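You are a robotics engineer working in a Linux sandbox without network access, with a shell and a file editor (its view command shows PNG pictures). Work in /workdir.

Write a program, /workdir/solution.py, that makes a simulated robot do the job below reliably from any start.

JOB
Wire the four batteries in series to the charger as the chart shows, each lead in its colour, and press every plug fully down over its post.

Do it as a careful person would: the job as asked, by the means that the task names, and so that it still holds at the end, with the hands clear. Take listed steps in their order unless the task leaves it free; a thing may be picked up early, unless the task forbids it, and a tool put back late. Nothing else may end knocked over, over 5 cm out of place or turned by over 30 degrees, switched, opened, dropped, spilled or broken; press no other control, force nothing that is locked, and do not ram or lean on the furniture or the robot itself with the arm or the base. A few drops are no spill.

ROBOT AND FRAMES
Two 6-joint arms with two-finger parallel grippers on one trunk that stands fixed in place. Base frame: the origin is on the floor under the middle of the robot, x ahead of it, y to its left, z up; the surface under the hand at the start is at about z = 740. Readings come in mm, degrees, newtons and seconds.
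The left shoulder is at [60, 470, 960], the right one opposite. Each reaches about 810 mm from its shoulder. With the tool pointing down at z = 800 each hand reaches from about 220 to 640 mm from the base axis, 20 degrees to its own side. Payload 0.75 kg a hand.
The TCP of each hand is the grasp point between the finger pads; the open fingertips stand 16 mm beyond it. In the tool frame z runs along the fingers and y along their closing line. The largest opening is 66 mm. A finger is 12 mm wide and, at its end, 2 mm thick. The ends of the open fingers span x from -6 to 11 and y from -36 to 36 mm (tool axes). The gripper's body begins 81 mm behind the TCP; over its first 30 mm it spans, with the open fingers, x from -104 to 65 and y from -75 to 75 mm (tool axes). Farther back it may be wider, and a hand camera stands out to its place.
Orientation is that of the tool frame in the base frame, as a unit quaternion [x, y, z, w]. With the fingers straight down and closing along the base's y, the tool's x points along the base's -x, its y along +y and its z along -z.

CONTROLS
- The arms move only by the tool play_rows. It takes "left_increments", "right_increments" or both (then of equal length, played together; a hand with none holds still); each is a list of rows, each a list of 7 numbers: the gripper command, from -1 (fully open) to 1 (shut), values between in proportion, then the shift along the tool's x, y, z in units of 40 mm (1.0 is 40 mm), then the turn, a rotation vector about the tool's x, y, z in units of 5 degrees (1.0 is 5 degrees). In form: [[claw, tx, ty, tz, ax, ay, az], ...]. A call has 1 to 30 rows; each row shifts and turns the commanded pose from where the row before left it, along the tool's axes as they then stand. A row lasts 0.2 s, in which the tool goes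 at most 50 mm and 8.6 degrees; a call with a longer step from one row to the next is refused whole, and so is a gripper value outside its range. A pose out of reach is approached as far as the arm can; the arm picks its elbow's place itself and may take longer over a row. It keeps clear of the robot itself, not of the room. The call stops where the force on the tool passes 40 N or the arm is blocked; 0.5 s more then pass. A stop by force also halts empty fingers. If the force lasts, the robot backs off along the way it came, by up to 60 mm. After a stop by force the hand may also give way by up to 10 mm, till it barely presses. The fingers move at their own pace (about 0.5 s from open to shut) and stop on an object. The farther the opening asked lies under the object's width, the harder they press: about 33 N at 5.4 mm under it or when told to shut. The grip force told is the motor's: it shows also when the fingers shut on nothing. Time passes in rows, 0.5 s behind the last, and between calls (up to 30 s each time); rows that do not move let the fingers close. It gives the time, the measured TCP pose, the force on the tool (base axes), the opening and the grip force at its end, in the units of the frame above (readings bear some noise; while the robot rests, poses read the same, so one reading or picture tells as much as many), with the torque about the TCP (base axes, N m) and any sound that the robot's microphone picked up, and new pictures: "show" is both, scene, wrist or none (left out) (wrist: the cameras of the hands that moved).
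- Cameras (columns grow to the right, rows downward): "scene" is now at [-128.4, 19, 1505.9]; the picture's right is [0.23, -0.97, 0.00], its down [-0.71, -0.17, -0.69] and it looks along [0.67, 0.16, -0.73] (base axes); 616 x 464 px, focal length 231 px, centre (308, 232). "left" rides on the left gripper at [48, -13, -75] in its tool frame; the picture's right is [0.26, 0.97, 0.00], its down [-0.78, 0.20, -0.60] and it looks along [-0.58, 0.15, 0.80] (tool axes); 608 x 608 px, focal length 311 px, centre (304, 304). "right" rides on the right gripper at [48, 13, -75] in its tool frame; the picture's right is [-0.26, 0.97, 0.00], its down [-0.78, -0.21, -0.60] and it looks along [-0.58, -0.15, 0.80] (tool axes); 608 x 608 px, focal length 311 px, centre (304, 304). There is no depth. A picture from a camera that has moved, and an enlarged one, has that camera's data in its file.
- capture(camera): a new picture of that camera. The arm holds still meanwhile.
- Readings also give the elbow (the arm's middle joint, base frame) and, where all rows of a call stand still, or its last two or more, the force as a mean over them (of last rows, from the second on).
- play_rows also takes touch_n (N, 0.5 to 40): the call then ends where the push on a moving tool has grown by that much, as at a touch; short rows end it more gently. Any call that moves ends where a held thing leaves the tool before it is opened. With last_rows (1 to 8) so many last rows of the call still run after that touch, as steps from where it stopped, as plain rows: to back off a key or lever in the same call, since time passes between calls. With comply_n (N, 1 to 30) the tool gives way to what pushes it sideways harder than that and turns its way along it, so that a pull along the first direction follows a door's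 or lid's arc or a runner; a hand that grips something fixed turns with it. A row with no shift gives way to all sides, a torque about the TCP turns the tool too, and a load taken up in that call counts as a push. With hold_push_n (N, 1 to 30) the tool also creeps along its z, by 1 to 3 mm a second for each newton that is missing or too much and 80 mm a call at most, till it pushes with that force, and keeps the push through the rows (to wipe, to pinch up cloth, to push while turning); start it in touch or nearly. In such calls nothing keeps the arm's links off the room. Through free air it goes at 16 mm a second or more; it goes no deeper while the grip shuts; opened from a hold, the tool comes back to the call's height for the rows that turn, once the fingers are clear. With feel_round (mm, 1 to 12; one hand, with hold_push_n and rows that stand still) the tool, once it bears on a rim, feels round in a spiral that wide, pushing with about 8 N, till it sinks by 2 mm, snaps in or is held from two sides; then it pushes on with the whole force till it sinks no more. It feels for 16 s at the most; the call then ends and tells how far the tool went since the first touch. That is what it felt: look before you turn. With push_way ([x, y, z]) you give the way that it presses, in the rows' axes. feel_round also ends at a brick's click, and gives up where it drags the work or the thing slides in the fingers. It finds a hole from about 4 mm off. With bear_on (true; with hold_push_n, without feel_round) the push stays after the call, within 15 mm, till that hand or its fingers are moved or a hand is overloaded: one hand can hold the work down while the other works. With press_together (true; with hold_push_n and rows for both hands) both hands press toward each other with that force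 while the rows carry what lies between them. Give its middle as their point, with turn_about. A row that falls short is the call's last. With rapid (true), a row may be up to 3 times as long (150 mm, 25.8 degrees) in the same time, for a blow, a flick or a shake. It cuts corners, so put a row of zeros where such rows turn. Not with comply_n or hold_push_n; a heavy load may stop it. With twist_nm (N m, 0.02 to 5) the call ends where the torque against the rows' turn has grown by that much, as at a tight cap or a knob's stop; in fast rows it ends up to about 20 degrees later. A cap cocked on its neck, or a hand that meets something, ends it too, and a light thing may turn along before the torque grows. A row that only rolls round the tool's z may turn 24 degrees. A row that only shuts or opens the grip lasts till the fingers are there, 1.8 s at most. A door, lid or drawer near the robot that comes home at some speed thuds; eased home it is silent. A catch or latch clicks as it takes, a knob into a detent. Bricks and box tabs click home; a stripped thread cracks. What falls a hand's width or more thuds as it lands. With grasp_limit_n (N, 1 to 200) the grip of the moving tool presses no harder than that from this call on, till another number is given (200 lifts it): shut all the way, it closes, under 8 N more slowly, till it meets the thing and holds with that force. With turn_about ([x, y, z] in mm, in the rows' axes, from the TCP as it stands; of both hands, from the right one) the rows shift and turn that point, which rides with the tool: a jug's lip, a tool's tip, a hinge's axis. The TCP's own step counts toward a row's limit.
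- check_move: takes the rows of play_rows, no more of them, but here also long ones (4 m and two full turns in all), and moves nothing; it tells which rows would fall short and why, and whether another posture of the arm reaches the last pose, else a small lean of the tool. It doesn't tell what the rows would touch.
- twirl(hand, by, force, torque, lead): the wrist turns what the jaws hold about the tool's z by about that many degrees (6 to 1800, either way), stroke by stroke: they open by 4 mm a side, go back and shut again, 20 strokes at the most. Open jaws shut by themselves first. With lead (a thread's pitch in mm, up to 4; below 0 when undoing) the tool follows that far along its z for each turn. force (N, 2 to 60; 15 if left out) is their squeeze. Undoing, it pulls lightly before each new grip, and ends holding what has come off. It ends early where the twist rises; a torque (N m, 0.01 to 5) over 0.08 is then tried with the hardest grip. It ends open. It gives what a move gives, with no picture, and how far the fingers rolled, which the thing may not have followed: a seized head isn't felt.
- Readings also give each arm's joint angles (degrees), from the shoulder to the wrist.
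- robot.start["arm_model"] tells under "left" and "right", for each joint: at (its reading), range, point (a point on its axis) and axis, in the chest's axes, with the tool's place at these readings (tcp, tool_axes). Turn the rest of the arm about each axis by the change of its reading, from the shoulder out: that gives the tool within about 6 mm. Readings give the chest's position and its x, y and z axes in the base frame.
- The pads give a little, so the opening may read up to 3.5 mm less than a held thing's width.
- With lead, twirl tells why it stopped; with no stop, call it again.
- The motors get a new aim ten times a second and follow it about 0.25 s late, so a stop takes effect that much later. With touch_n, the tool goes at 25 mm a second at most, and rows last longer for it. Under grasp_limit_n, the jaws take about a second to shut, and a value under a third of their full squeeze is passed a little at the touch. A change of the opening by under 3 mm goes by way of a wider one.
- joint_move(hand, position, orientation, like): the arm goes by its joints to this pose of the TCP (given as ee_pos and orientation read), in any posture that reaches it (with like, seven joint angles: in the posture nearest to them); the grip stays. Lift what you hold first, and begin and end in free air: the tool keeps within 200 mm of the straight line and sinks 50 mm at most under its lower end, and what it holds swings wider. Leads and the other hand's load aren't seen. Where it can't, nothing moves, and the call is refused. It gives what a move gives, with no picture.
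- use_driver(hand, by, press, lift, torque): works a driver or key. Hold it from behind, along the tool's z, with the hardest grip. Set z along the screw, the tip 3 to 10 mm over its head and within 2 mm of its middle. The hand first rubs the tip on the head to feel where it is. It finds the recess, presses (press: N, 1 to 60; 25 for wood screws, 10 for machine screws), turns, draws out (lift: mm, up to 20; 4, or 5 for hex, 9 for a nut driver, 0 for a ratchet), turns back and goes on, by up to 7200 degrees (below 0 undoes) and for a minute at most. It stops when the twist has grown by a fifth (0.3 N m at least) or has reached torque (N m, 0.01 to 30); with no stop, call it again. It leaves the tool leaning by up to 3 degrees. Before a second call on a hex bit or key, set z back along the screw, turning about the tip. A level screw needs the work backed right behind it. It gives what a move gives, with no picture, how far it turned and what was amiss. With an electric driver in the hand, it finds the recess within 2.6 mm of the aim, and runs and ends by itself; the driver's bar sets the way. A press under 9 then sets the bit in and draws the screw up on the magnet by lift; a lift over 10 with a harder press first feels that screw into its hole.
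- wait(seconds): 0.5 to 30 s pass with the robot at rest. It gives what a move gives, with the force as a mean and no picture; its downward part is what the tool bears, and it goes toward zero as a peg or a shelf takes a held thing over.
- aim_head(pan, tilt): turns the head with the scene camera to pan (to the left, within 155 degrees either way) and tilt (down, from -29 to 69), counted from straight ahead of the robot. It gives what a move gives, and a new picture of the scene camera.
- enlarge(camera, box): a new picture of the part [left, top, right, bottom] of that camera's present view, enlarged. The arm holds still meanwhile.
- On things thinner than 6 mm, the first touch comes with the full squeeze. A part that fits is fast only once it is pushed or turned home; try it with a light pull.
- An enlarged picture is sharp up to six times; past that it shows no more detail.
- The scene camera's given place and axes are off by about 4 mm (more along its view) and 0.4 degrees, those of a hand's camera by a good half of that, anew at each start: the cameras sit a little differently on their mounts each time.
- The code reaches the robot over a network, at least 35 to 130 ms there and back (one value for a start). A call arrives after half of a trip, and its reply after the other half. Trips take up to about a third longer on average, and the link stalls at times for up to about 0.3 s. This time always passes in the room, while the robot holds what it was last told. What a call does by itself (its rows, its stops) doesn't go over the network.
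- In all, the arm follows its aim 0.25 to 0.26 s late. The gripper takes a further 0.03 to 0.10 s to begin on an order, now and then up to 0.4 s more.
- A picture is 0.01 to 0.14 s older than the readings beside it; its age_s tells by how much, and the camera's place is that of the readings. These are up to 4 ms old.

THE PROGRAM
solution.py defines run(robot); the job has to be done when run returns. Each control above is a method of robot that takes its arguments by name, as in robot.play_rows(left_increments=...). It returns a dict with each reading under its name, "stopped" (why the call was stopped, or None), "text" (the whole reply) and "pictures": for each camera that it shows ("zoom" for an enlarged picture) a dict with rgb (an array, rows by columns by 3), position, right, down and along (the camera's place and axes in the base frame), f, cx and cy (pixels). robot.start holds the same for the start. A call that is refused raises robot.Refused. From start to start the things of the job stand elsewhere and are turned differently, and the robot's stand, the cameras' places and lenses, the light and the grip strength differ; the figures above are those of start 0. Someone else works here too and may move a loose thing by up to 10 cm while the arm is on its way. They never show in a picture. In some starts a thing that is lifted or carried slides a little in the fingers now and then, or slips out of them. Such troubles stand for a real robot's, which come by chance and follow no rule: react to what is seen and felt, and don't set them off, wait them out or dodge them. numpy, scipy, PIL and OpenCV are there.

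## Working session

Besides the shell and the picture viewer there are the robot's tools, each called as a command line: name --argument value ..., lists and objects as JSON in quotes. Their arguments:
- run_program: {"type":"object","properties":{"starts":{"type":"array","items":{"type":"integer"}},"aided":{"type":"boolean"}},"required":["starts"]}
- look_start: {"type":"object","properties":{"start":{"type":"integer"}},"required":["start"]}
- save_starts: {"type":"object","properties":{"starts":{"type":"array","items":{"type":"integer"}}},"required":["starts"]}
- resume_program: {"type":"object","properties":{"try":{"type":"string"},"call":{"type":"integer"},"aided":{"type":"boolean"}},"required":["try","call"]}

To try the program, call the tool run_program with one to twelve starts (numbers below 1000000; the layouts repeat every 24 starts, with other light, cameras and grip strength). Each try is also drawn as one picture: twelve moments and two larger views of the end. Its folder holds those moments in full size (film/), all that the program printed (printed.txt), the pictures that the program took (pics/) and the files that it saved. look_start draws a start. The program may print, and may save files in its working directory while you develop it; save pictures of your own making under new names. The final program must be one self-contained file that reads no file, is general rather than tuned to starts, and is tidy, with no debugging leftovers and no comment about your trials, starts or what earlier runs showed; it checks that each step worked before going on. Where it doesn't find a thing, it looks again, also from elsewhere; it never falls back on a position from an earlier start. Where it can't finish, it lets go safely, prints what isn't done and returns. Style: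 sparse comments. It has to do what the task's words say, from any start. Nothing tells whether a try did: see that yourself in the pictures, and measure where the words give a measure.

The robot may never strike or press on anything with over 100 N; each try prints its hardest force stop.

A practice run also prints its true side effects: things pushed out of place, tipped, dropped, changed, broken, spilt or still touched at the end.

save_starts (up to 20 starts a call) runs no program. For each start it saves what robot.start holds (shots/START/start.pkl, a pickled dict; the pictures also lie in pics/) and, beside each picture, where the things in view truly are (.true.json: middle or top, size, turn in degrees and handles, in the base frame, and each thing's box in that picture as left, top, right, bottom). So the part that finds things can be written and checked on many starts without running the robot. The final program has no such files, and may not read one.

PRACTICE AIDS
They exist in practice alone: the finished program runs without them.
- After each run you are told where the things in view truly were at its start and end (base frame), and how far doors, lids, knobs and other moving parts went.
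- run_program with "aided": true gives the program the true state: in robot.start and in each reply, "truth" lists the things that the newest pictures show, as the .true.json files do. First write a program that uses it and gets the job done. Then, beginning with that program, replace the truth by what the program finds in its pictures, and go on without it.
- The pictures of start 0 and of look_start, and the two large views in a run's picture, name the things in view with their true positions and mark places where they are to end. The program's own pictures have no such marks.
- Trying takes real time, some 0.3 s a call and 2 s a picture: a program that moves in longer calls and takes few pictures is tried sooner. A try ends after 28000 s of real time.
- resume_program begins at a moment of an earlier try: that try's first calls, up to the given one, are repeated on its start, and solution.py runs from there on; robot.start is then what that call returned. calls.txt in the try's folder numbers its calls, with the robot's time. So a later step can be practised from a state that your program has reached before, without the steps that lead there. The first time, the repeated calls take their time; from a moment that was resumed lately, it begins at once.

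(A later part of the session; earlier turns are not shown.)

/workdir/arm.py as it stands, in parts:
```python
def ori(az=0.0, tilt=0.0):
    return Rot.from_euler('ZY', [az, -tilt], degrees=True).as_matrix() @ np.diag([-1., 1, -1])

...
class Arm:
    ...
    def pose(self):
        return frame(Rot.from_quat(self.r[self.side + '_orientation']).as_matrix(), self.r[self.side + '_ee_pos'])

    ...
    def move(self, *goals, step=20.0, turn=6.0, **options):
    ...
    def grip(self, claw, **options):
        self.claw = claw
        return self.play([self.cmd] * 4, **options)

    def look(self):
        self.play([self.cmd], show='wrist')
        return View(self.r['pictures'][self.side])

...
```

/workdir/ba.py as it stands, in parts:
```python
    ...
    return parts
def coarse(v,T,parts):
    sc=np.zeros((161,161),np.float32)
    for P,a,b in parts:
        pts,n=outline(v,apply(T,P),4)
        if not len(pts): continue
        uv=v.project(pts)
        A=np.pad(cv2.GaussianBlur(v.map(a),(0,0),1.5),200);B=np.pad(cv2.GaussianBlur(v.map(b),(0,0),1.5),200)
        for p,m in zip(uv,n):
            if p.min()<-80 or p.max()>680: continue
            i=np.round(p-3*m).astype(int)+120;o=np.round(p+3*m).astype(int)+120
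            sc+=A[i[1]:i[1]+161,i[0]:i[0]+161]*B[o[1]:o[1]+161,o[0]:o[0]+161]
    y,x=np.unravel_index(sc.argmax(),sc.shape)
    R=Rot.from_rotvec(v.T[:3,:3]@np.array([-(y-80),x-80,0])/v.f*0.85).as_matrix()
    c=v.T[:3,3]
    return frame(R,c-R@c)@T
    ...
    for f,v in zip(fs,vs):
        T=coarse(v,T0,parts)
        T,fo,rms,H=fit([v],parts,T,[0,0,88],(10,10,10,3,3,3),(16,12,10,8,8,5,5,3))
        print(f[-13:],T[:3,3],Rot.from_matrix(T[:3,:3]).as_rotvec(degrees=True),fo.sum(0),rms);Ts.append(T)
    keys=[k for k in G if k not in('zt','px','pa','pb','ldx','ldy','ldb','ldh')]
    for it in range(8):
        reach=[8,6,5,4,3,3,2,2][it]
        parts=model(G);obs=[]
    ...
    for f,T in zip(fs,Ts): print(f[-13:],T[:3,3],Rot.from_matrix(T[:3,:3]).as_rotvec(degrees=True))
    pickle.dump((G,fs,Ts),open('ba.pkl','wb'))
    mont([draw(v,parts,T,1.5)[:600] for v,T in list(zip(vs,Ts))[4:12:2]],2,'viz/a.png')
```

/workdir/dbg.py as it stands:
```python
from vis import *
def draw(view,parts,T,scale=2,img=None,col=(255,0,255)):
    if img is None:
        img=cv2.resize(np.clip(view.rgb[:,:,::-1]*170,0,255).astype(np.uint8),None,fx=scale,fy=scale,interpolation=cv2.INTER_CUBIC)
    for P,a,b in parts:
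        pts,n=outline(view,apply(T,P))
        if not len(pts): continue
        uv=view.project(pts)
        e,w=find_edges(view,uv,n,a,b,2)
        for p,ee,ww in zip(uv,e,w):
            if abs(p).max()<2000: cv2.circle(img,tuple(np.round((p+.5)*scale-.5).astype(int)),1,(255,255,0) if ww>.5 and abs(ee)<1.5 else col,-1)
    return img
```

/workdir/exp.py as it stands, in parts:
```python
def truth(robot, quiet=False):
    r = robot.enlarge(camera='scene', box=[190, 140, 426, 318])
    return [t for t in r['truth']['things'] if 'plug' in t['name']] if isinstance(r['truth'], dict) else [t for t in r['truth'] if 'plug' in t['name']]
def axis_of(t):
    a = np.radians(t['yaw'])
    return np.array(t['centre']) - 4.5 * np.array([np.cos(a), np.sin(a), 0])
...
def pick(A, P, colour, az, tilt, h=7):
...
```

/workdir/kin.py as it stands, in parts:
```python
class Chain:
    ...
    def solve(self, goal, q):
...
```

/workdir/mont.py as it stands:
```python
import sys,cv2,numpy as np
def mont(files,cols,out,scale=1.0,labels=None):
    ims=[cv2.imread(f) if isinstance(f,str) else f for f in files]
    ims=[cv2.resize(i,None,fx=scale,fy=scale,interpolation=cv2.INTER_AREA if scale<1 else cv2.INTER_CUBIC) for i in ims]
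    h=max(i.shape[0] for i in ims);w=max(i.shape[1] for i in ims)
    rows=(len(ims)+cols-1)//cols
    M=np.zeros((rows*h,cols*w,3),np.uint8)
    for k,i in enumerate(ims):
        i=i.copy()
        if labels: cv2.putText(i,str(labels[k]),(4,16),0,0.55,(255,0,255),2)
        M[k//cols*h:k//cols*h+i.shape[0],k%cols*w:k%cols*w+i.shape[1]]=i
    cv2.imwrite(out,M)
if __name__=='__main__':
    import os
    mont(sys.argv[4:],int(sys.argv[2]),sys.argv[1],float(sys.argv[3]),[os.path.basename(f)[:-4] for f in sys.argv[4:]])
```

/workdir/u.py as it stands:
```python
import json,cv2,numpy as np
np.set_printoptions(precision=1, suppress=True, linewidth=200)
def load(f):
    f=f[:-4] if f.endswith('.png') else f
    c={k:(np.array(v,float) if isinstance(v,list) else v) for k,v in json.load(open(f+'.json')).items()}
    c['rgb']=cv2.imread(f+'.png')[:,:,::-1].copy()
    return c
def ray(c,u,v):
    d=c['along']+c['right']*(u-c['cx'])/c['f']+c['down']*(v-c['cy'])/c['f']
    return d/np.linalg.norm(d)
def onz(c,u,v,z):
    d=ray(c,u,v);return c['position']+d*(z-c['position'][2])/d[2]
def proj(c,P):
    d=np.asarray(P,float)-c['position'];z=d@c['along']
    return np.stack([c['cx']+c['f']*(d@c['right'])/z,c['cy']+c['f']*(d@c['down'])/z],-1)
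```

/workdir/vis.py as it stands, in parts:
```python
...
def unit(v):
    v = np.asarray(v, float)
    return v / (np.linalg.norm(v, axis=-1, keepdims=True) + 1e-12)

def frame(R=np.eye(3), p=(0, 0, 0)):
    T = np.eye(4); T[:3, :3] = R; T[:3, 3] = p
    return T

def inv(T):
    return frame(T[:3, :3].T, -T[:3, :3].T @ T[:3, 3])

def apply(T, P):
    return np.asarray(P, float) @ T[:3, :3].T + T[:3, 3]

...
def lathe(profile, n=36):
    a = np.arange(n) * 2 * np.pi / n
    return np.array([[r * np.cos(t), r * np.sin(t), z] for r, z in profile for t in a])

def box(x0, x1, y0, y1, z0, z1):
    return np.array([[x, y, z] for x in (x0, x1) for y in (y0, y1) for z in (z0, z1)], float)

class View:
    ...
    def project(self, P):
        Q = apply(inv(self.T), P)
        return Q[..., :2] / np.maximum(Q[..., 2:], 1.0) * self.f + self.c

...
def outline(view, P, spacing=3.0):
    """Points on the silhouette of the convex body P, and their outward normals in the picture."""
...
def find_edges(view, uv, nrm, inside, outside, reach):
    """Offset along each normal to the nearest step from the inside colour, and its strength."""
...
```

View /workdir/viz/a.png

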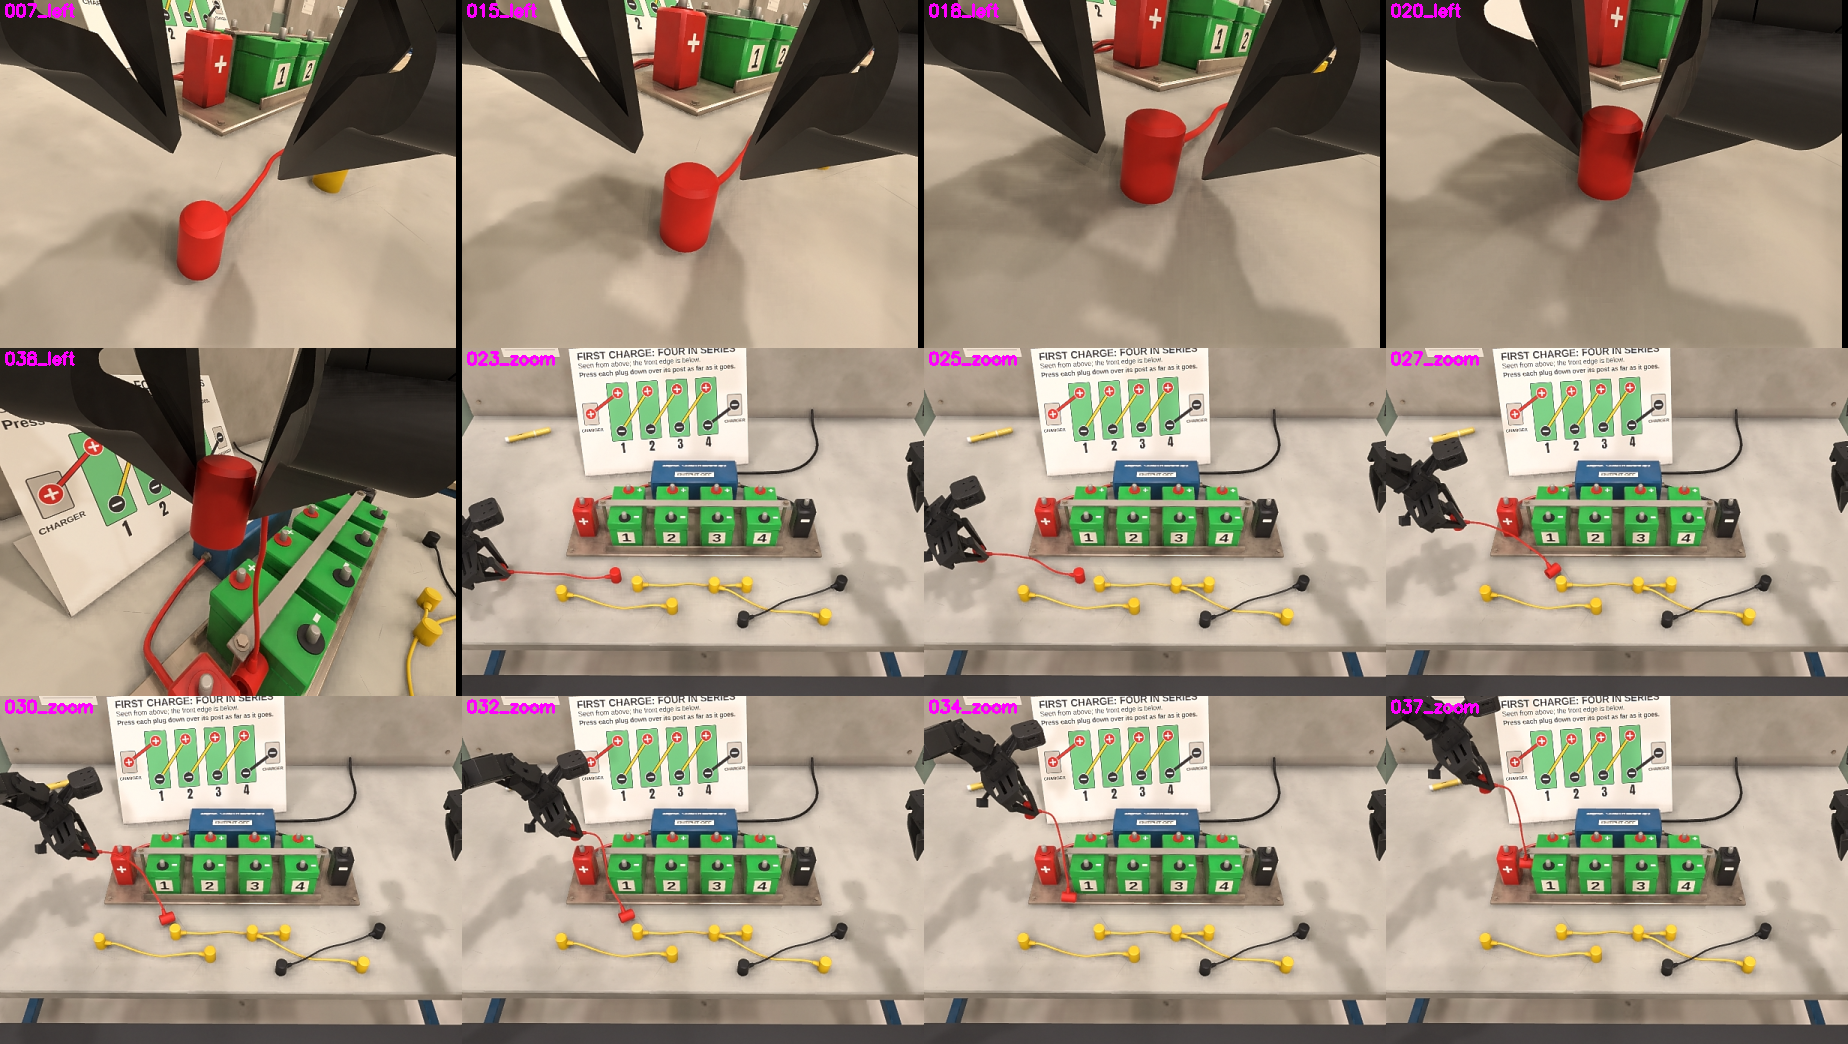

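```bash
cd /workdir; cat > probe.py <<'E'
def run(robot):
    robot.aim_head(pan=0, tilt=48)
    L, Rr = Arm(robot, 'left'), Arm(robot, 'right')
    Rr.move(frame(ori(0, 0), [400, -400, 1000]))
    ts = truth(robot)
    T = pick(L, axis_of(ts[0]), 'red', -75, 30)
    R = L.pose[:3, :3]; p = L.pose[:3, 3]; a = axis_of(ts[0]); b = axis_of(ts[1]); u = unit(a - b)
    def at(D, h):
        g = frame(R, p + b + u * D - a + [0, 0, h]); L.move(g, step=8)
        t = truth(robot); A, B = axis_of(t[0]), axis_of(t[1])
        print('D', D, 'h', h, 'true D %.0f h %.0f' % (np.linalg.norm((A - B)[:2]), A[2] - 755), 'tiltA', t[0]['tilt'], 'B', t[1]['centre'], t[1]['yaw'], 'tilt', t[1]['tilt'])
    for D, h in ((215, 40), (205, 70), (195, 92), (185, 105), (178, 120), (185, 105), (190, 92), (180, 92), (170, 92), (160, 92), (150, 92), (140, 92), (130, 92), (170, 70), (200, 40), (225, 10), (230, 10), (230, 50), (230, 92), (230, 120), (230, 92)):
        at(D, h)
E
cat vis.py kin.py arm.py exp.py probe.py > solution.py
```

```text
(no output)
```

run_program --starts '[0]' --aided true

```text
start 0: the program ran to its end; ended at 60 s after 59 calls; force stops 0; side effects: string red lead a is still touched; picture: runs/009_start0/film.png
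truly, at the start (base frame, mm): red lead middle [422.0, 259.0, 746.0]; red plug middle [407.0, 364.0, 755.0], turned -85.0 degrees; red plug middle [426.0, 154.0, 755.0], turned 95.0 degrees; yellow lead middle [364.0, 142.0, 746.0]; yellow plug middle [381.0, 246.0, 755.0], turned -97.0 degrees; yellow plug middle [354.0, 37.0, 755.0], turned 82.0 degrees; yellow lead middle [409.0, -6.0, 746.0]; yellow plug middle [405.0, 99.0, 755.0], turned -90.0 degrees; yellow plug middle [405.0, -112.0, 755.0], turned 88.0 degrees; yellow lead middle [362.0, -153.0, 746.0]; yellow plug middle [402.0, -55.0, 755.0], turned -110.0 degrees; yellow plug middle [333.0, -254.0, 755.0], turned 70.0 degrees; black lead middle [372.0, -203.0, 746.0]; black plug middle [327.0, -107.0, 755.0], turned -67.0 degrees; black plug middle [408.0, -302.0, 755.0], turned 113.0 degrees
truly, at the end (base frame, mm): red lead middle [423.0, 274.0, 817.0]; red plug middle [407.0, 375.0, 846.0], turned -87.0 degrees; red plug middle [429.0, 190.0, 759.0], turned 88.0 degrees; yellow lead middle [364.0, 142.0, 746.0]; yellow plug middle [381.0, 246.0, 755.0], turned -97.0 degrees; yellow plug middle [354.0, 37.0, 755.0], turned 82.0 degrees; yellow lead middle [409.0, -6.0, 746.0]; yellow plug middle [405.0, 99.0, 755.0], turned -90.0 degrees; yellow plug middle [405.0, -112.0, 755.0], turned 88.0 degrees; yellow lead middle [362.0, -153.0, 746.0]; yellow plug middle [402.0, -55.0, 755.0], turned -110.0 degrees; yellow plug middle [333.0, -254.0, 755.0], turned 70.0 degrees; black lead middle [372.0, -203.0, 746.0]; black plug middle [327.0, -107.0, 755.0], turned -67.0 degrees; black plug middle [408.0, -302.0, 755.0], turned 113.0 degrees
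 t 9.2 p [406.4 365.7 883.6]  F [-6.1 -0.4 -0.2] w 45.8 0.0 
 left t 10.8 p [404.2 366.8 813.8] err [-2.4 -1.7 -1.2] F [0.7 0.4 3.7] w 45.8 0.0 
   plug [410.4 369.6 754.4] [-0.2 -0.4 57.3] [93. 96.] 0.17 in tool [30.8  7.3 50.5] [-29.3  -0.7 -49.3]
 left t 13.5 p [408.  368.2 783.1] err [-2.4 -1.4 -1.3] F [-5.6  1.2  4.3] w 45.8 0.1 
 left t 15.6 p [409.7 369.2 784.7] err [-0.7 -0.4  0.3] F [ 4.4  0.5 -2. ] w 45.8 0.0 
   plug [409.8 370.2 755. ] [ 0.2 -1.2 57.3] [104.4 107. ] 0.22 in tool [15.7  0.6 25.3] [-29.8  -0.3 -49. ]
 left t 18.0 p [412.  369.2 762.9] err [ 2.2 -1.   0.9] F [-5.3  0.9  4.3] w 45.8 0.1 
 left t 21.1 p [409.1 370.6 761.6] err [-0.7  0.4 -0.4] F [ 7.2 -0.7 -5.5] w 45.8 0.0 
   plug [409.1 370.9 755.3] [ 0.  -0.8 57.3] [112. 117.] 0.3 in tool [3.4 0.1 5.3] [-29.3  -0.2 -49.2]
shut left t 23.7 p [408.8 370.8 761.6]  F [ 3.6 -0.9  0. ] w 20.4 33.3 
   plug [410.2 371.8 755.6] [-1.3  1.  57.3] [106.5 117. ] 0.3 in tool [3.5 1.6 4.9] [-27.5  -0.9 -50.3]
D 215 h 40 true D 213 h 42 tiltA 0 B [426.0, 154.0, 755.0] 95.0 tilt 0
D 205 h 70 true D 211 h 70 tiltA 1 B [425.0, 150.0, 758.0] 97.0 tilt 15
D 195 h 92 true D 203 h 91 tiltA 1 B [425.0, 150.0, 760.0] 98.0 tilt 23
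D 185 h 105 true D 197 h 104 tiltA 1 B [424.0, 145.0, 761.0] 100.0 tilt 35
D 178 h 120 true D 189 h 118 tiltA 1 B [426.0, 146.0, 761.0] 98.0 tilt 38
D 185 h 105 true D 197 h 105 tiltA 1 B [427.0, 146.0, 761.0] 98.0 tilt 41
D 190 h 92 true D 203 h 91 tiltA 1 B [427.0, 144.0, 762.0] 98.0 tilt 48
D 180 h 92 true D 199 h 93 tiltA 1 B [429.0, 138.0, 761.0] 93.0 tilt 62
D 170 h 92 true D 193 h 92 tiltA 1 B [429.0, 133.0, 758.0] 91.0 tilt 77
D 160 h 92 true D 187 h 91 tiltA 1 B [429.0, 130.0, 756.0] 82.0 tilt 88
D 150 h 92 true D 174 h 92 tiltA 1 B [429.0, 129.0, 756.0] 8.0 tilt 90
D 140 h 92 true D 162 h 93 tiltA 1 B [431.0, 130.0, 756.0] 7.0 tilt 90
D 130 h 92 true D 155 h 89 tiltA 1 B [432.0, 130.0, 755.0] 7.0 tilt 90
D 170 h 70 true D 193 h 68 tiltA 1 B [428.0, 131.0, 757.0] 137.0 tilt 85
D 200 h 40 true D 213 h 41 tiltA 1 B [426.0, 141.0, 761.0] 107.0 tilt 53
D 225 h 10 true D 222 h 7 tiltA 1 B [427.0, 157.0, 755.0] 97.0 tilt 0
D 230 h 10 true D 222 h 8 tiltA 0 B [426.0, 161.0, 755.0] 98.0 tilt 0
D 230 h 50 true D 214 h 50 tiltA 1 B [425.0, 170.0, 755.0] 98.0 tilt 1
D 230 h 92 true D 195 h 93 tiltA 1 B [425.0, 192.0, 757.0] 98.0 tilt 6
D 230 h 120 true D 188 h 120 tiltA 1 B [426.0, 200.0, 762.0] 99.0 tilt 41
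D 230 h 92 true D 195 h 91 tiltA 1 B [429.0, 190.0, 759.0] 88.0 tilt 72
```

```bash
cd /workdir; cat > probe.py <<'E'
def run(robot):
    robot.aim_head(pan=0, tilt=40)
    L, Rr = Arm(robot, 'left'), Arm(robot, 'right')
    L.move(frame(ori(0, 0), [420, 390, 900]))
    Rr.move(frame(ori(90, 0), [400, -100, 1000]))
    for c in (-1, -0.6, -0.2, 0.2, 0.4, 1):
        L.grip(c); L.grip(c); v = L.look(); print(c, L.width)
        pickle.dump((L.pose, L.width, L.r['pictures']['left']), open('f%.1f.pkl' % c, 'wb'))
    Rr.move(frame(ori(60, 90), [450, -100, 1000]))
    def z():
        v = View(robot.capture(camera='scene')['pictures']['scene'])
        u = v.project(Rr.pose[:3, 3] - 70 * Rr.pose[:3, 2])
        r = robot.enlarge(camera='scene', box=[int(u[0] - 64), int(u[1] - 48), int(u[0] + 64), int(u[1] + 48)])
        pickle.dump((Rr.pose, r['pictures']['zoom']), open('z%d.pkl' % Rr.r['clock'], 'wb'))
    Rr.move(frame(ori(90, 90) @ Rot.from_euler('z', -40, degrees=True).as_matrix(), [400, 50, 1050])); z()
    Rr.move(frame(ori(90, 90) @ Rot.from_euler('z', 50, degrees=True).as_matrix(), [400, 50, 1050])); z()
import pickle
E
cat vis.py kin.py arm.py exp.py probe.py > solution.py
```

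```text
(no output)
```

run_program --starts '[0]' --aided true

```text
start 0: the program ran to its end; ended at 44 s after 28 calls; force stops 0; side effects: none; picture: runs/010_start0/film.png
truly, at the start (base frame, mm): red lead middle [422.0, 259.0, 746.0]; red plug middle [407.0, 364.0, 755.0], turned -85.0 degrees; red plug middle [426.0, 154.0, 755.0], turned 95.0 degrees; yellow lead middle [364.0, 142.0, 746.0]; yellow plug middle [381.0, 246.0, 755.0], turned -97.0 degrees; yellow plug middle [354.0, 37.0, 755.0], turned 82.0 degrees; yellow lead middle [409.0, -6.0, 746.0]; yellow plug middle [405.0, 99.0, 755.0], turned -90.0 degrees; yellow plug middle [405.0, -112.0, 755.0], turned 88.0 degrees; yellow lead middle [362.0, -153.0, 746.0]; yellow plug middle [402.0, -55.0, 755.0], turned -110.0 degrees; yellow plug middle [333.0, -254.0, 755.0], turned 70.0 degrees; black lead middle [372.0, -203.0, 746.0]; black plug middle [327.0, -107.0, 755.0], turned -67.0 degrees; black plug middle [408.0, -302.0, 755.0], turned 113.0 degrees
truly, at the end (base frame, mm): red lead middle [422.0, 259.0, 746.0]; red plug middle [407.0, 364.0, 755.0], turned -85.0 degrees; red plug middle [426.0, 154.0, 755.0], turned 95.0 degrees; yellow lead middle [364.0, 142.0, 746.0]; yellow plug middle [381.0, 246.0, 755.0], turned -97.0 degrees; yellow plug middle [354.0, 37.0, 755.0], turned 82.0 degrees; yellow lead middle [409.0, -6.0, 746.0]; yellow plug middle [405.0, 99.0, 755.0], turned -90.0 degrees; yellow plug middle [405.0, -112.0, 755.0], turned 88.0 degrees; yellow lead middle [362.0, -153.0, 746.0]; yellow plug middle [402.0, -55.0, 755.0], turned -110.0 degrees; yellow plug middle [333.0, -254.0, 755.0], turned 70.0 degrees; black lead middle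 [372.0, -203.0, 746.0]; black plug middle [327.0, -107.0, 755.0], turned -67.0 degrees; black plug middle [408.0, -302.0, 755.0], turned 113.0 degrees
-1 66.3
-0.6 53.3
-0.2 39.9
0.2 25.8
0.4 20.2
1 0.0
```

```bash
cd /workdir; d=$(ls -d runs/*/ | tail -1); cat > t2.py <<E
import pickle,glob
from vis import *
from mont import mont
ims=[]
for f in sorted(glob.glob('$d/z*.pkl')):
    T,p=pickle.load(open(f,'rb'));v=View(p);im=np.clip(v.rgb[:,:,::-1]**.6*200,0,255).astype(np.uint8).copy()
    for P in ([0,0,0],[0,0,16],[65,0,-81],[-104,0,-81],[0,75,-81],[0,-75,-81],[48,13,-75],[0,0,-200],[0,0,-111]):
        cv2.circle(im,tuple(v.project(apply(T,P)).astype(int)),3,(0,0,255),-1)
    ims.append(im)
for c in (-1,-0.2):
    T,w,p=pickle.load(open('$d/f%.1f.pkl'%c,'rb'));v=View(p);im=np.clip(v.rgb[:,:,::-1]**.6*200,0,255).astype(np.uint8).copy()
    for k in range(0,608,50): cv2.line(im,(k,0),(k,8),(0,0,255));cv2.line(im,(0,k),(8,k),(0,0,255))
    ims.append(im)
mont(ims,2,'viz/a.png',1.2)
E
python3 t2.py
```

```text
(no output)
```

View /workdir/viz/a.png

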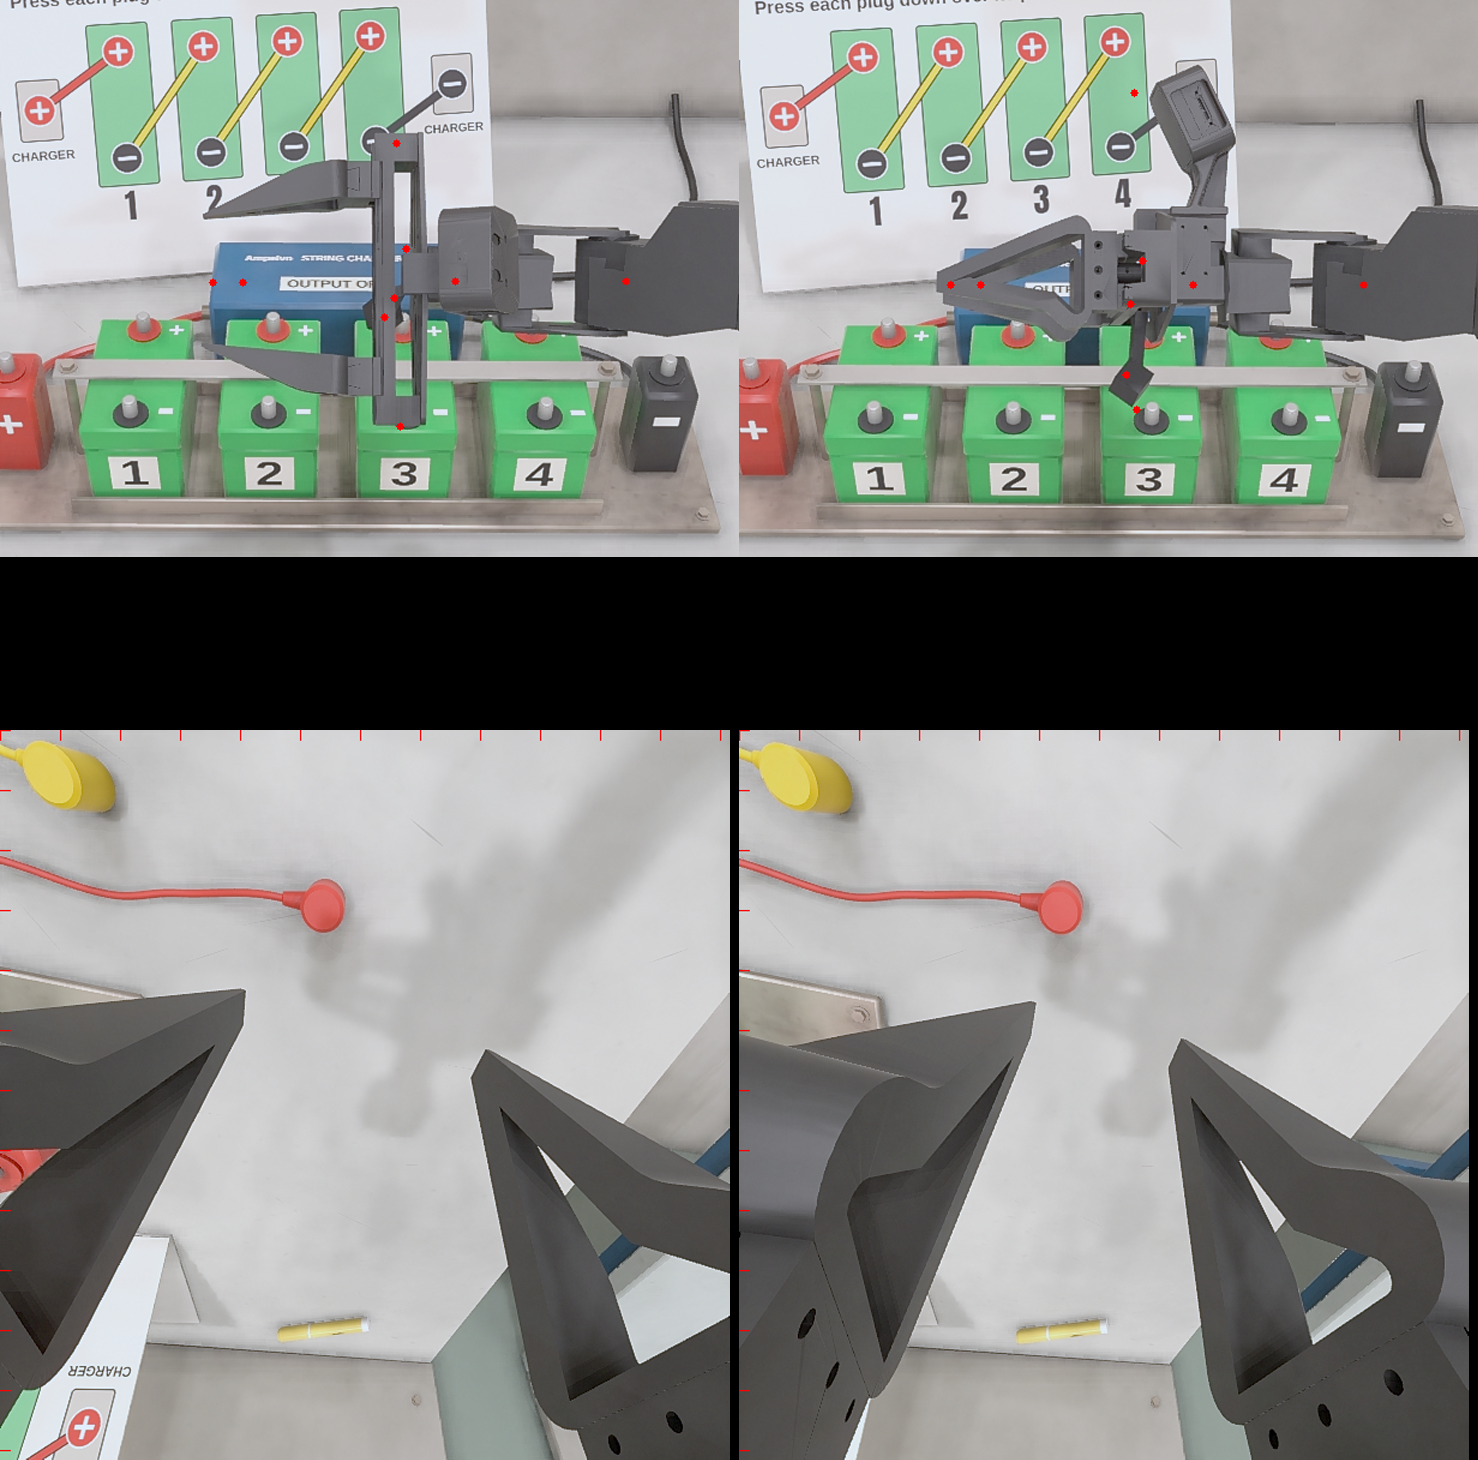

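```bash
cd /workdir; cat > ba2.py <<'E'
from dbg import *
from mont import mont
import glob,pickle
np.set_printoptions(precision=2, suppress=True, linewidth=200)
G=dict(x0=-3.3,x1=3.3,zt=16.,yt=0.,tt=2.,b0=-24.,b1=24.,yb=0.,tb=18.)
def model(g,w):
    P=np.array([[x,y,g['zt']] for x in (g['x0'],g['x1']) for y in (g['yt'],g['tt'])]+[[x,y,-32] for x in (g['b0'],g['b1']) for y in (g['yb'],g['tb'])])
    return [((P+[0,w/2,0])*[1,s,1],'black',None) for s in (1,-1)]
D=[]
for s in range(24):
    r=pickle.load(open(f'shots/{s}/start.pkl','rb'))
    for h in ('left','right'):
        v=View(r['pictures'][h]);T=frame(Rot.from_quat(r[h+'_orientation']).as_matrix(),r[h+'_ee_pos'])
        v.T=inv(T)@v.T;D.append((v,r[h+'_width'],len(D)))
for f in glob.glob('runs/010_start0/f*.pkl'):
    T,w,p=pickle.load(open(f,'rb'));v=View(p);v.T=inv(T)@v.T
    if w>10: D.append((v,w,0))
print(np.array([d[0].T[:3,3] for d in D[:8]]),[round(d[0].f) for d in D[:48]],[d[1] for d in D[:10]])
Ts=[np.eye(4) for i in range(48)];keys=list(G)
for it,reach in enumerate([25,20,15,10,8,6,4,3,2,2]):
    Jall=[];eall=[];wall=[]
    for v,wd,vi in D:
        T=Ts[vi];parts=model(G,wd);dparts=[model({**G,k:G[k]+.05},wd) for k in keys]
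        for pi,(P,a,b) in enumerate(parts):
            pts,n=outline(v,apply(T,P));uv=v.project(pts);e,w=find_edges(v,uv,n,a,b,reach)
            w*=pts[:,2]>-25
            q=apply(inv(v.T),pts);g=np.column_stack([n,-np.sum(n*q[:,:2],1)/q[:,2]])*v.f/q[:,2:]@v.T[:3,:3].T
            J=np.zeros((len(e),len(keys)+6*48))
            J[:,len(keys)+6*vi:][:,:6]=np.hstack([g,np.cross(pts-v.T[:3,3],g)])
            for ki in range(len(keys)):
                p2,n2=outline(v,apply(T,dparts[ki][pi][0]),1.)
                u2=v.project(p2);j=np.linalg.norm(uv[:,None]-u2[None],axis=2).argmin(1)
                J[:,ki]=np.clip(np.sum((u2[j]-uv)*n,1)/.05,-10,10)
            Jall.append(J);eall.append(e);wall.append(w)
    J=np.vstack(Jall);e=np.concatenate(eall);w=np.concatenate(wall);d=np.zeros(J.shape[1])
    pr=np.concatenate([np.ones(len(keys))*20,np.tile([1/1.5**2]*3+[1/np.radians(.2)**2]*3,48)])
    off=np.concatenate([np.zeros(len(keys))]+[np.r_[apply(T,D[i][0].T[:3,3])-D[i][0].T[:3,3],Rot.from_matrix(T[:3,:3]).as_rotvec()] for i,T in enumerate(Ts)])
    for s in (reach,reach/2,reach/3,reach/4):
        wr=w/(1+((e-J@d)/s)**2)**2
        d=np.linalg.solve(J.T@(J*wr[:,None])+np.diag(pr),J.T@(wr*e)-pr*off)
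    for ki,k in enumerate(keys): G[k]+=d[ki]
    for vi in range(48):
        x=d[len(keys)+6*vi:][:6];R=Rot.from_rotvec(x[3:]).as_matrix();c=D[vi][0].T[:3,3];Ts[vi]=frame(R,c+x[:3]-R@c)@Ts[vi]
print(np.sqrt((wr*(e-J@d)**2).sum()/wr.sum()),wr.sum(),{k:round(float(x),2) for k,x in G.items()})
a=np.array([T[:3,3] for T in Ts]);print(a[:4],a[::2].mean(0),a[1::2].mean(0),a.std(0),np.array([Rot.from_matrix(T[:3,:3]).as_rotvec(degrees=True) for T in Ts]).std(0))
mont([draw(v,model(G,w),Ts[i],1)[150:] for v,w,i in (D[3],D[-1],D[-2])],3,'viz/a.png')
E
python3 ba2.py
```

```text
[[ 46.33 -13.13 -75.58]
 [ 48.02  12.59 -74.72]
 [ 48.56 -12.13 -75.69]
 [ 47.12  12.68 -74.78]
 [ 47.48 -11.54 -75.34]
 [ 47.62  12.14 -74.8 ]
 [ 46.38 -13.23 -75.72]
 [ 47.85  12.69 -74.88]] [311, 311, 311, 311, 311, 311, 311, 311, 311, 311, 311, 311, 311, 311, 311, 311, 311, 311, 311, 311, 311, 311, 311, 311, 311, 311, 311, 311, 311, 311, 311, 311, 311, 311, 311, 311, 311, 311, 311, 311, 311, 311, 311, 311, 311, 311, 311, 311] [66.3, 65.7, 66.0, 66.1, 66.1, 66.0, 65.9, 65.9, 66.1, 65.9]
0.14468132267774392 9965.48801034705 {'x0': -4.8, 'x1': 5.16, 'zt': 15.67, 'yt': 0.05, 'tt': 1.64, 'b0': -21.19, 'b1': 15.28, 'yb': 4.41, 'tb': 20.81}
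[[-0.87  0.01  0.8 ]
 [-0.5  -0.33  4.4 ]
 [ 8.95  0.57 -3.19]
 [ 3.36  2.01  2.34]] [ 3.05 -0.31  0.23] [ 2.59 -0.07  1.57] [2.21 1.24 2.23] [0.1  0.15 0.17]
```

View /workdir/viz/a.png

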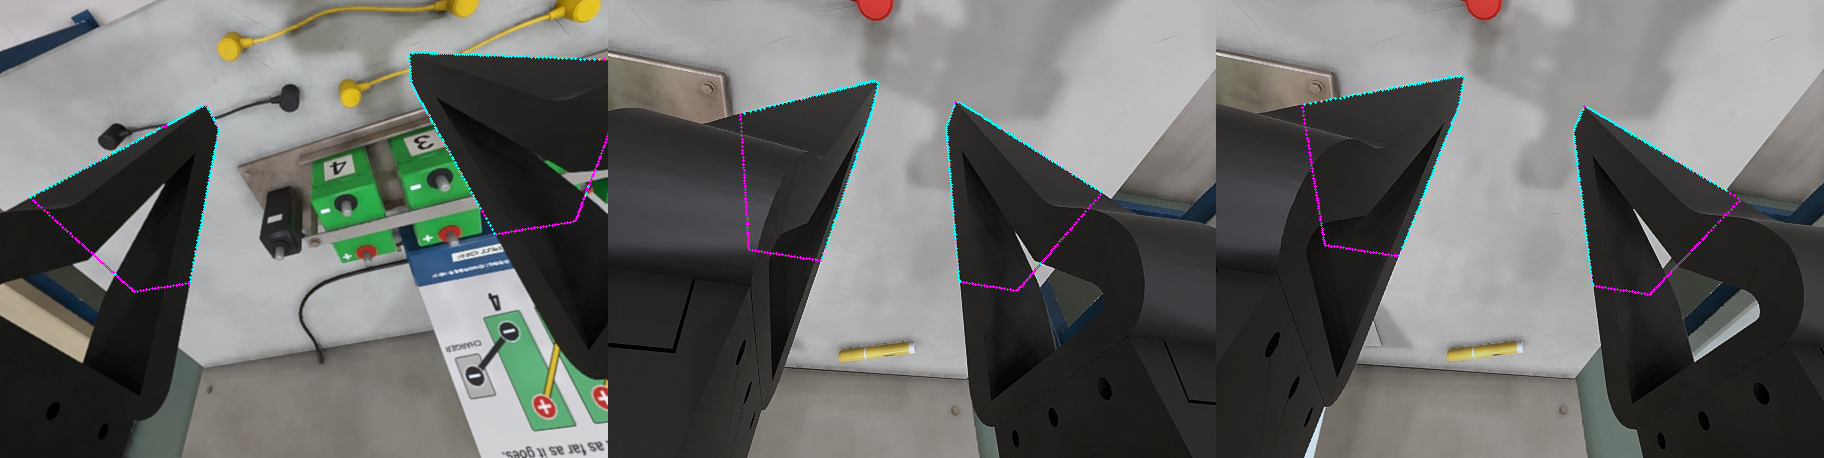

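```bash
cd /workdir; python3 - <<'E'
s=open('ba.py').read()
a=s.index('G=dict');b=s.index('def coarse')
s=s[:a]+'''G=dict(zt=90.,dx=42.,rc=12.45,hc=1.6,rp=4.95,hp=16.2,fp=2.5,yc=235.,zc=90.3,bx0=-8,bx1=8.,bz0=0.,bz=3.,mx=-38.,my=-23.7,ma=2.3,mb=4.8,lx=-55.,lw=17.,lz0=-62.7,lz1=-28.,px=42.,py=-23.7,pa=5.2,pb=1.2,ldx=56.5,ldy=34.5,ldb=2.,ldh=15.,kw=20.,kc=4.,kx=-20.,kz=-25.,ka=9.,kb=3.)
def cbox(a,b,z0,z1,c):
    return np.vstack([box(-a+c,a-c,-b+c,b-c,z0,z1),box(-a,a,-b+c,b-c,z0+c,z1-c),box(-a+c,a-c,-b,b,z0+c,z1-c)])
def model(g):
    parts=[];zt=g['zt']
    post=lathe([(g['rp'],g['hc']),(g['rp'],g['hp']-g['fp']),(g['rp']-.3*g['fp'],g['hp']-.3*g['fp']),(g['rp']-g['fp'],g['hp'])],24)
    col=lathe([(g['rc'],0),(g['rc'],g['hc'])])
    for y in (142.5,47.5,-47.5,-142.5):
        for x,c in ((-g['dx'],'black'),(g['dx'],'red')):
            parts.append((col+[x,y,zt],c,'green'))
            parts.append((post+[x,y,zt],'grey',None))
        parts.append((box(-g['ma'],g['ma'],-g['mb'],g['mb'],0,0)+[g['mx'],y+g['my'],zt],'grey','green'))
        parts.append((box(-g['pa'],g['pa'],-g['pb'],g['pb'],0,0)+[g['px'],y+g['py'],zt],'grey','green'))
        parts.append((box(-g['pb'],g['pb'],-g['pa'],g['pa'],0,0)+[g['px'],y+g['py'],zt],'grey','green'))
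        parts.append((box(g['lx'],g['lx'],-g['lw'],g['lw'],g['lz0'],g['lz1'])+[0,y,zt],'grey','green'))
        parts.append((box(g['bx0'],g['bx1'],-34,34,g['bz0'],g['bz'])+[0,y,zt],'grey','green'))
        parts.append((cbox(g['ldx'],g['ldy'],-g['ldh'],0,g['ldb'])+[0,y,zt],'green',None))
    for s,c in ((1,'red'),(-1,'black')):
        parts.append((post+[0,s*g['yc'],g['zc']],'grey',None))
        parts.append((cbox(g['kw'],g['kw'],-86,0,g['kc'])+[0,s*g['yc'],g['zc']],c,None))
    parts.append((box(g['kx'],g['kx'],-g['ka'],g['ka'],-g['kb'],g['kb'])+[0,-g['yc'],g['zc']+g['kz']],'grey','black'))
    return parts
'''+s[b:]
s=s.replace("not in('zt','px','pa','pb','ldx','ldy','ldb','ldh')","not in('zt',)").replace("range(8):\n        reach=[8,6,5,4,3,3,2,2][it]","range(12):\n        reach=[12,10,8,8,6,5,4,3,3,2,2,2][it]")
s=s.replace("T=coarse(v,T0,parts)","T=pickle.load(open('ba.pkl','rb'))[2][len(Ts)]@frame(p=(.5,0,-2))").replace("(16,12,10,8,8,5,5,3)","(5,3,2)").replace("open('ba.pkl','wb')","open('ba3.pkl','wb')")
s=s.replace("print(f[-13:],T[:3,3],Rot.from_matrix(T[:3,:3]).as_rotvec(degrees=True),fo.sum(0),rms);","").replace("[4:12:2]],2,'viz/a.png')","[4:12:2]],2,'viz/a.png',.8)")
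open('ba3.py','w').write(s)
E
python3 ba3.py | tail -18
```

```text
0.1933941641501497 6785.34514503428
0.1929381582512483 6796.610544673319
{'zt': 90.0, 'dx': 42.0, 'rc': 12.37, 'hc': 1.94, 'rp': 4.96, 'hp': 15.94, 'fp': 2.04, 'yc': 234.91, 'zc': 89.94, 'bx0': -9.19, 'bx1': 8.43, 'bz0': 2.88, 'bz': 3.6, 'mx': -38.15, 'my': -23.63, 'ma': 2.32, 'mb': 4.8, 'lx': -55.39, 'lw': 17.09, 'lz0': -62.42, 'lz1': -27.9, 'px': 42.9, 'py': -23.72, 'pa': 5.14, 'pb': 1.18, 'ldx': 55.47, 'ldy': 34.34, 'ldb': 1.78, 'ldh': 29.52, 'kw': 19.85, 'kc': 2.14, 'kx': -22.52, 'kz': -25.81, 'ka': 9.01, 'kb': 4.27}
/005_zoom.png [547.95  -1.33 739.53] [ 0.2   0.17 -0.09]
/006_zoom.png [547.65  -1.25 739.77] [ 0.29  0.18 -0.04]
/007_zoom.png [547.37  -1.19 740.1 ] [ 0.35  0.17 -0.  ]
/017_left.png [564.45 -18.52 750.35] [-1.78 -0.84  1.24]
/026_left.png [566.41 -15.43 756.44] [-1.89 -0.92  1.42]
/031_left.png [563.58 -15.68 753.67] [-1.98 -0.56  1.57]
/040_left.png [563.74 -17.69 752.98] [-1.97 -0.68  1.5 ]
/049_left.png [559.78 -18.71 751.23] [-2.24 -0.44  1.21]
/058_left.png [560.27 -15.85 750.27] [-1.69 -0.21  1.81]
079_right.png [576.63  -4.93 744.36] [ 0.69 -2.62 -3.65]
088_right.png [575.41   0.12 755.9 ] [ 1.95 -1.88 -3.14]
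091_right.png [568.93  -0.17 751.78] [ 1.84 -1.41 -3.48]
101_right.png [570.33   3.55 749.31] [ 1.55 -1.52 -3.69]
110_right.png [561.89   6.76 749.11] [ 2.24 -1.08 -3.32]
119_right.png [561.07  -1.15 746.11] [ 1.06 -0.91 -4.13]
```

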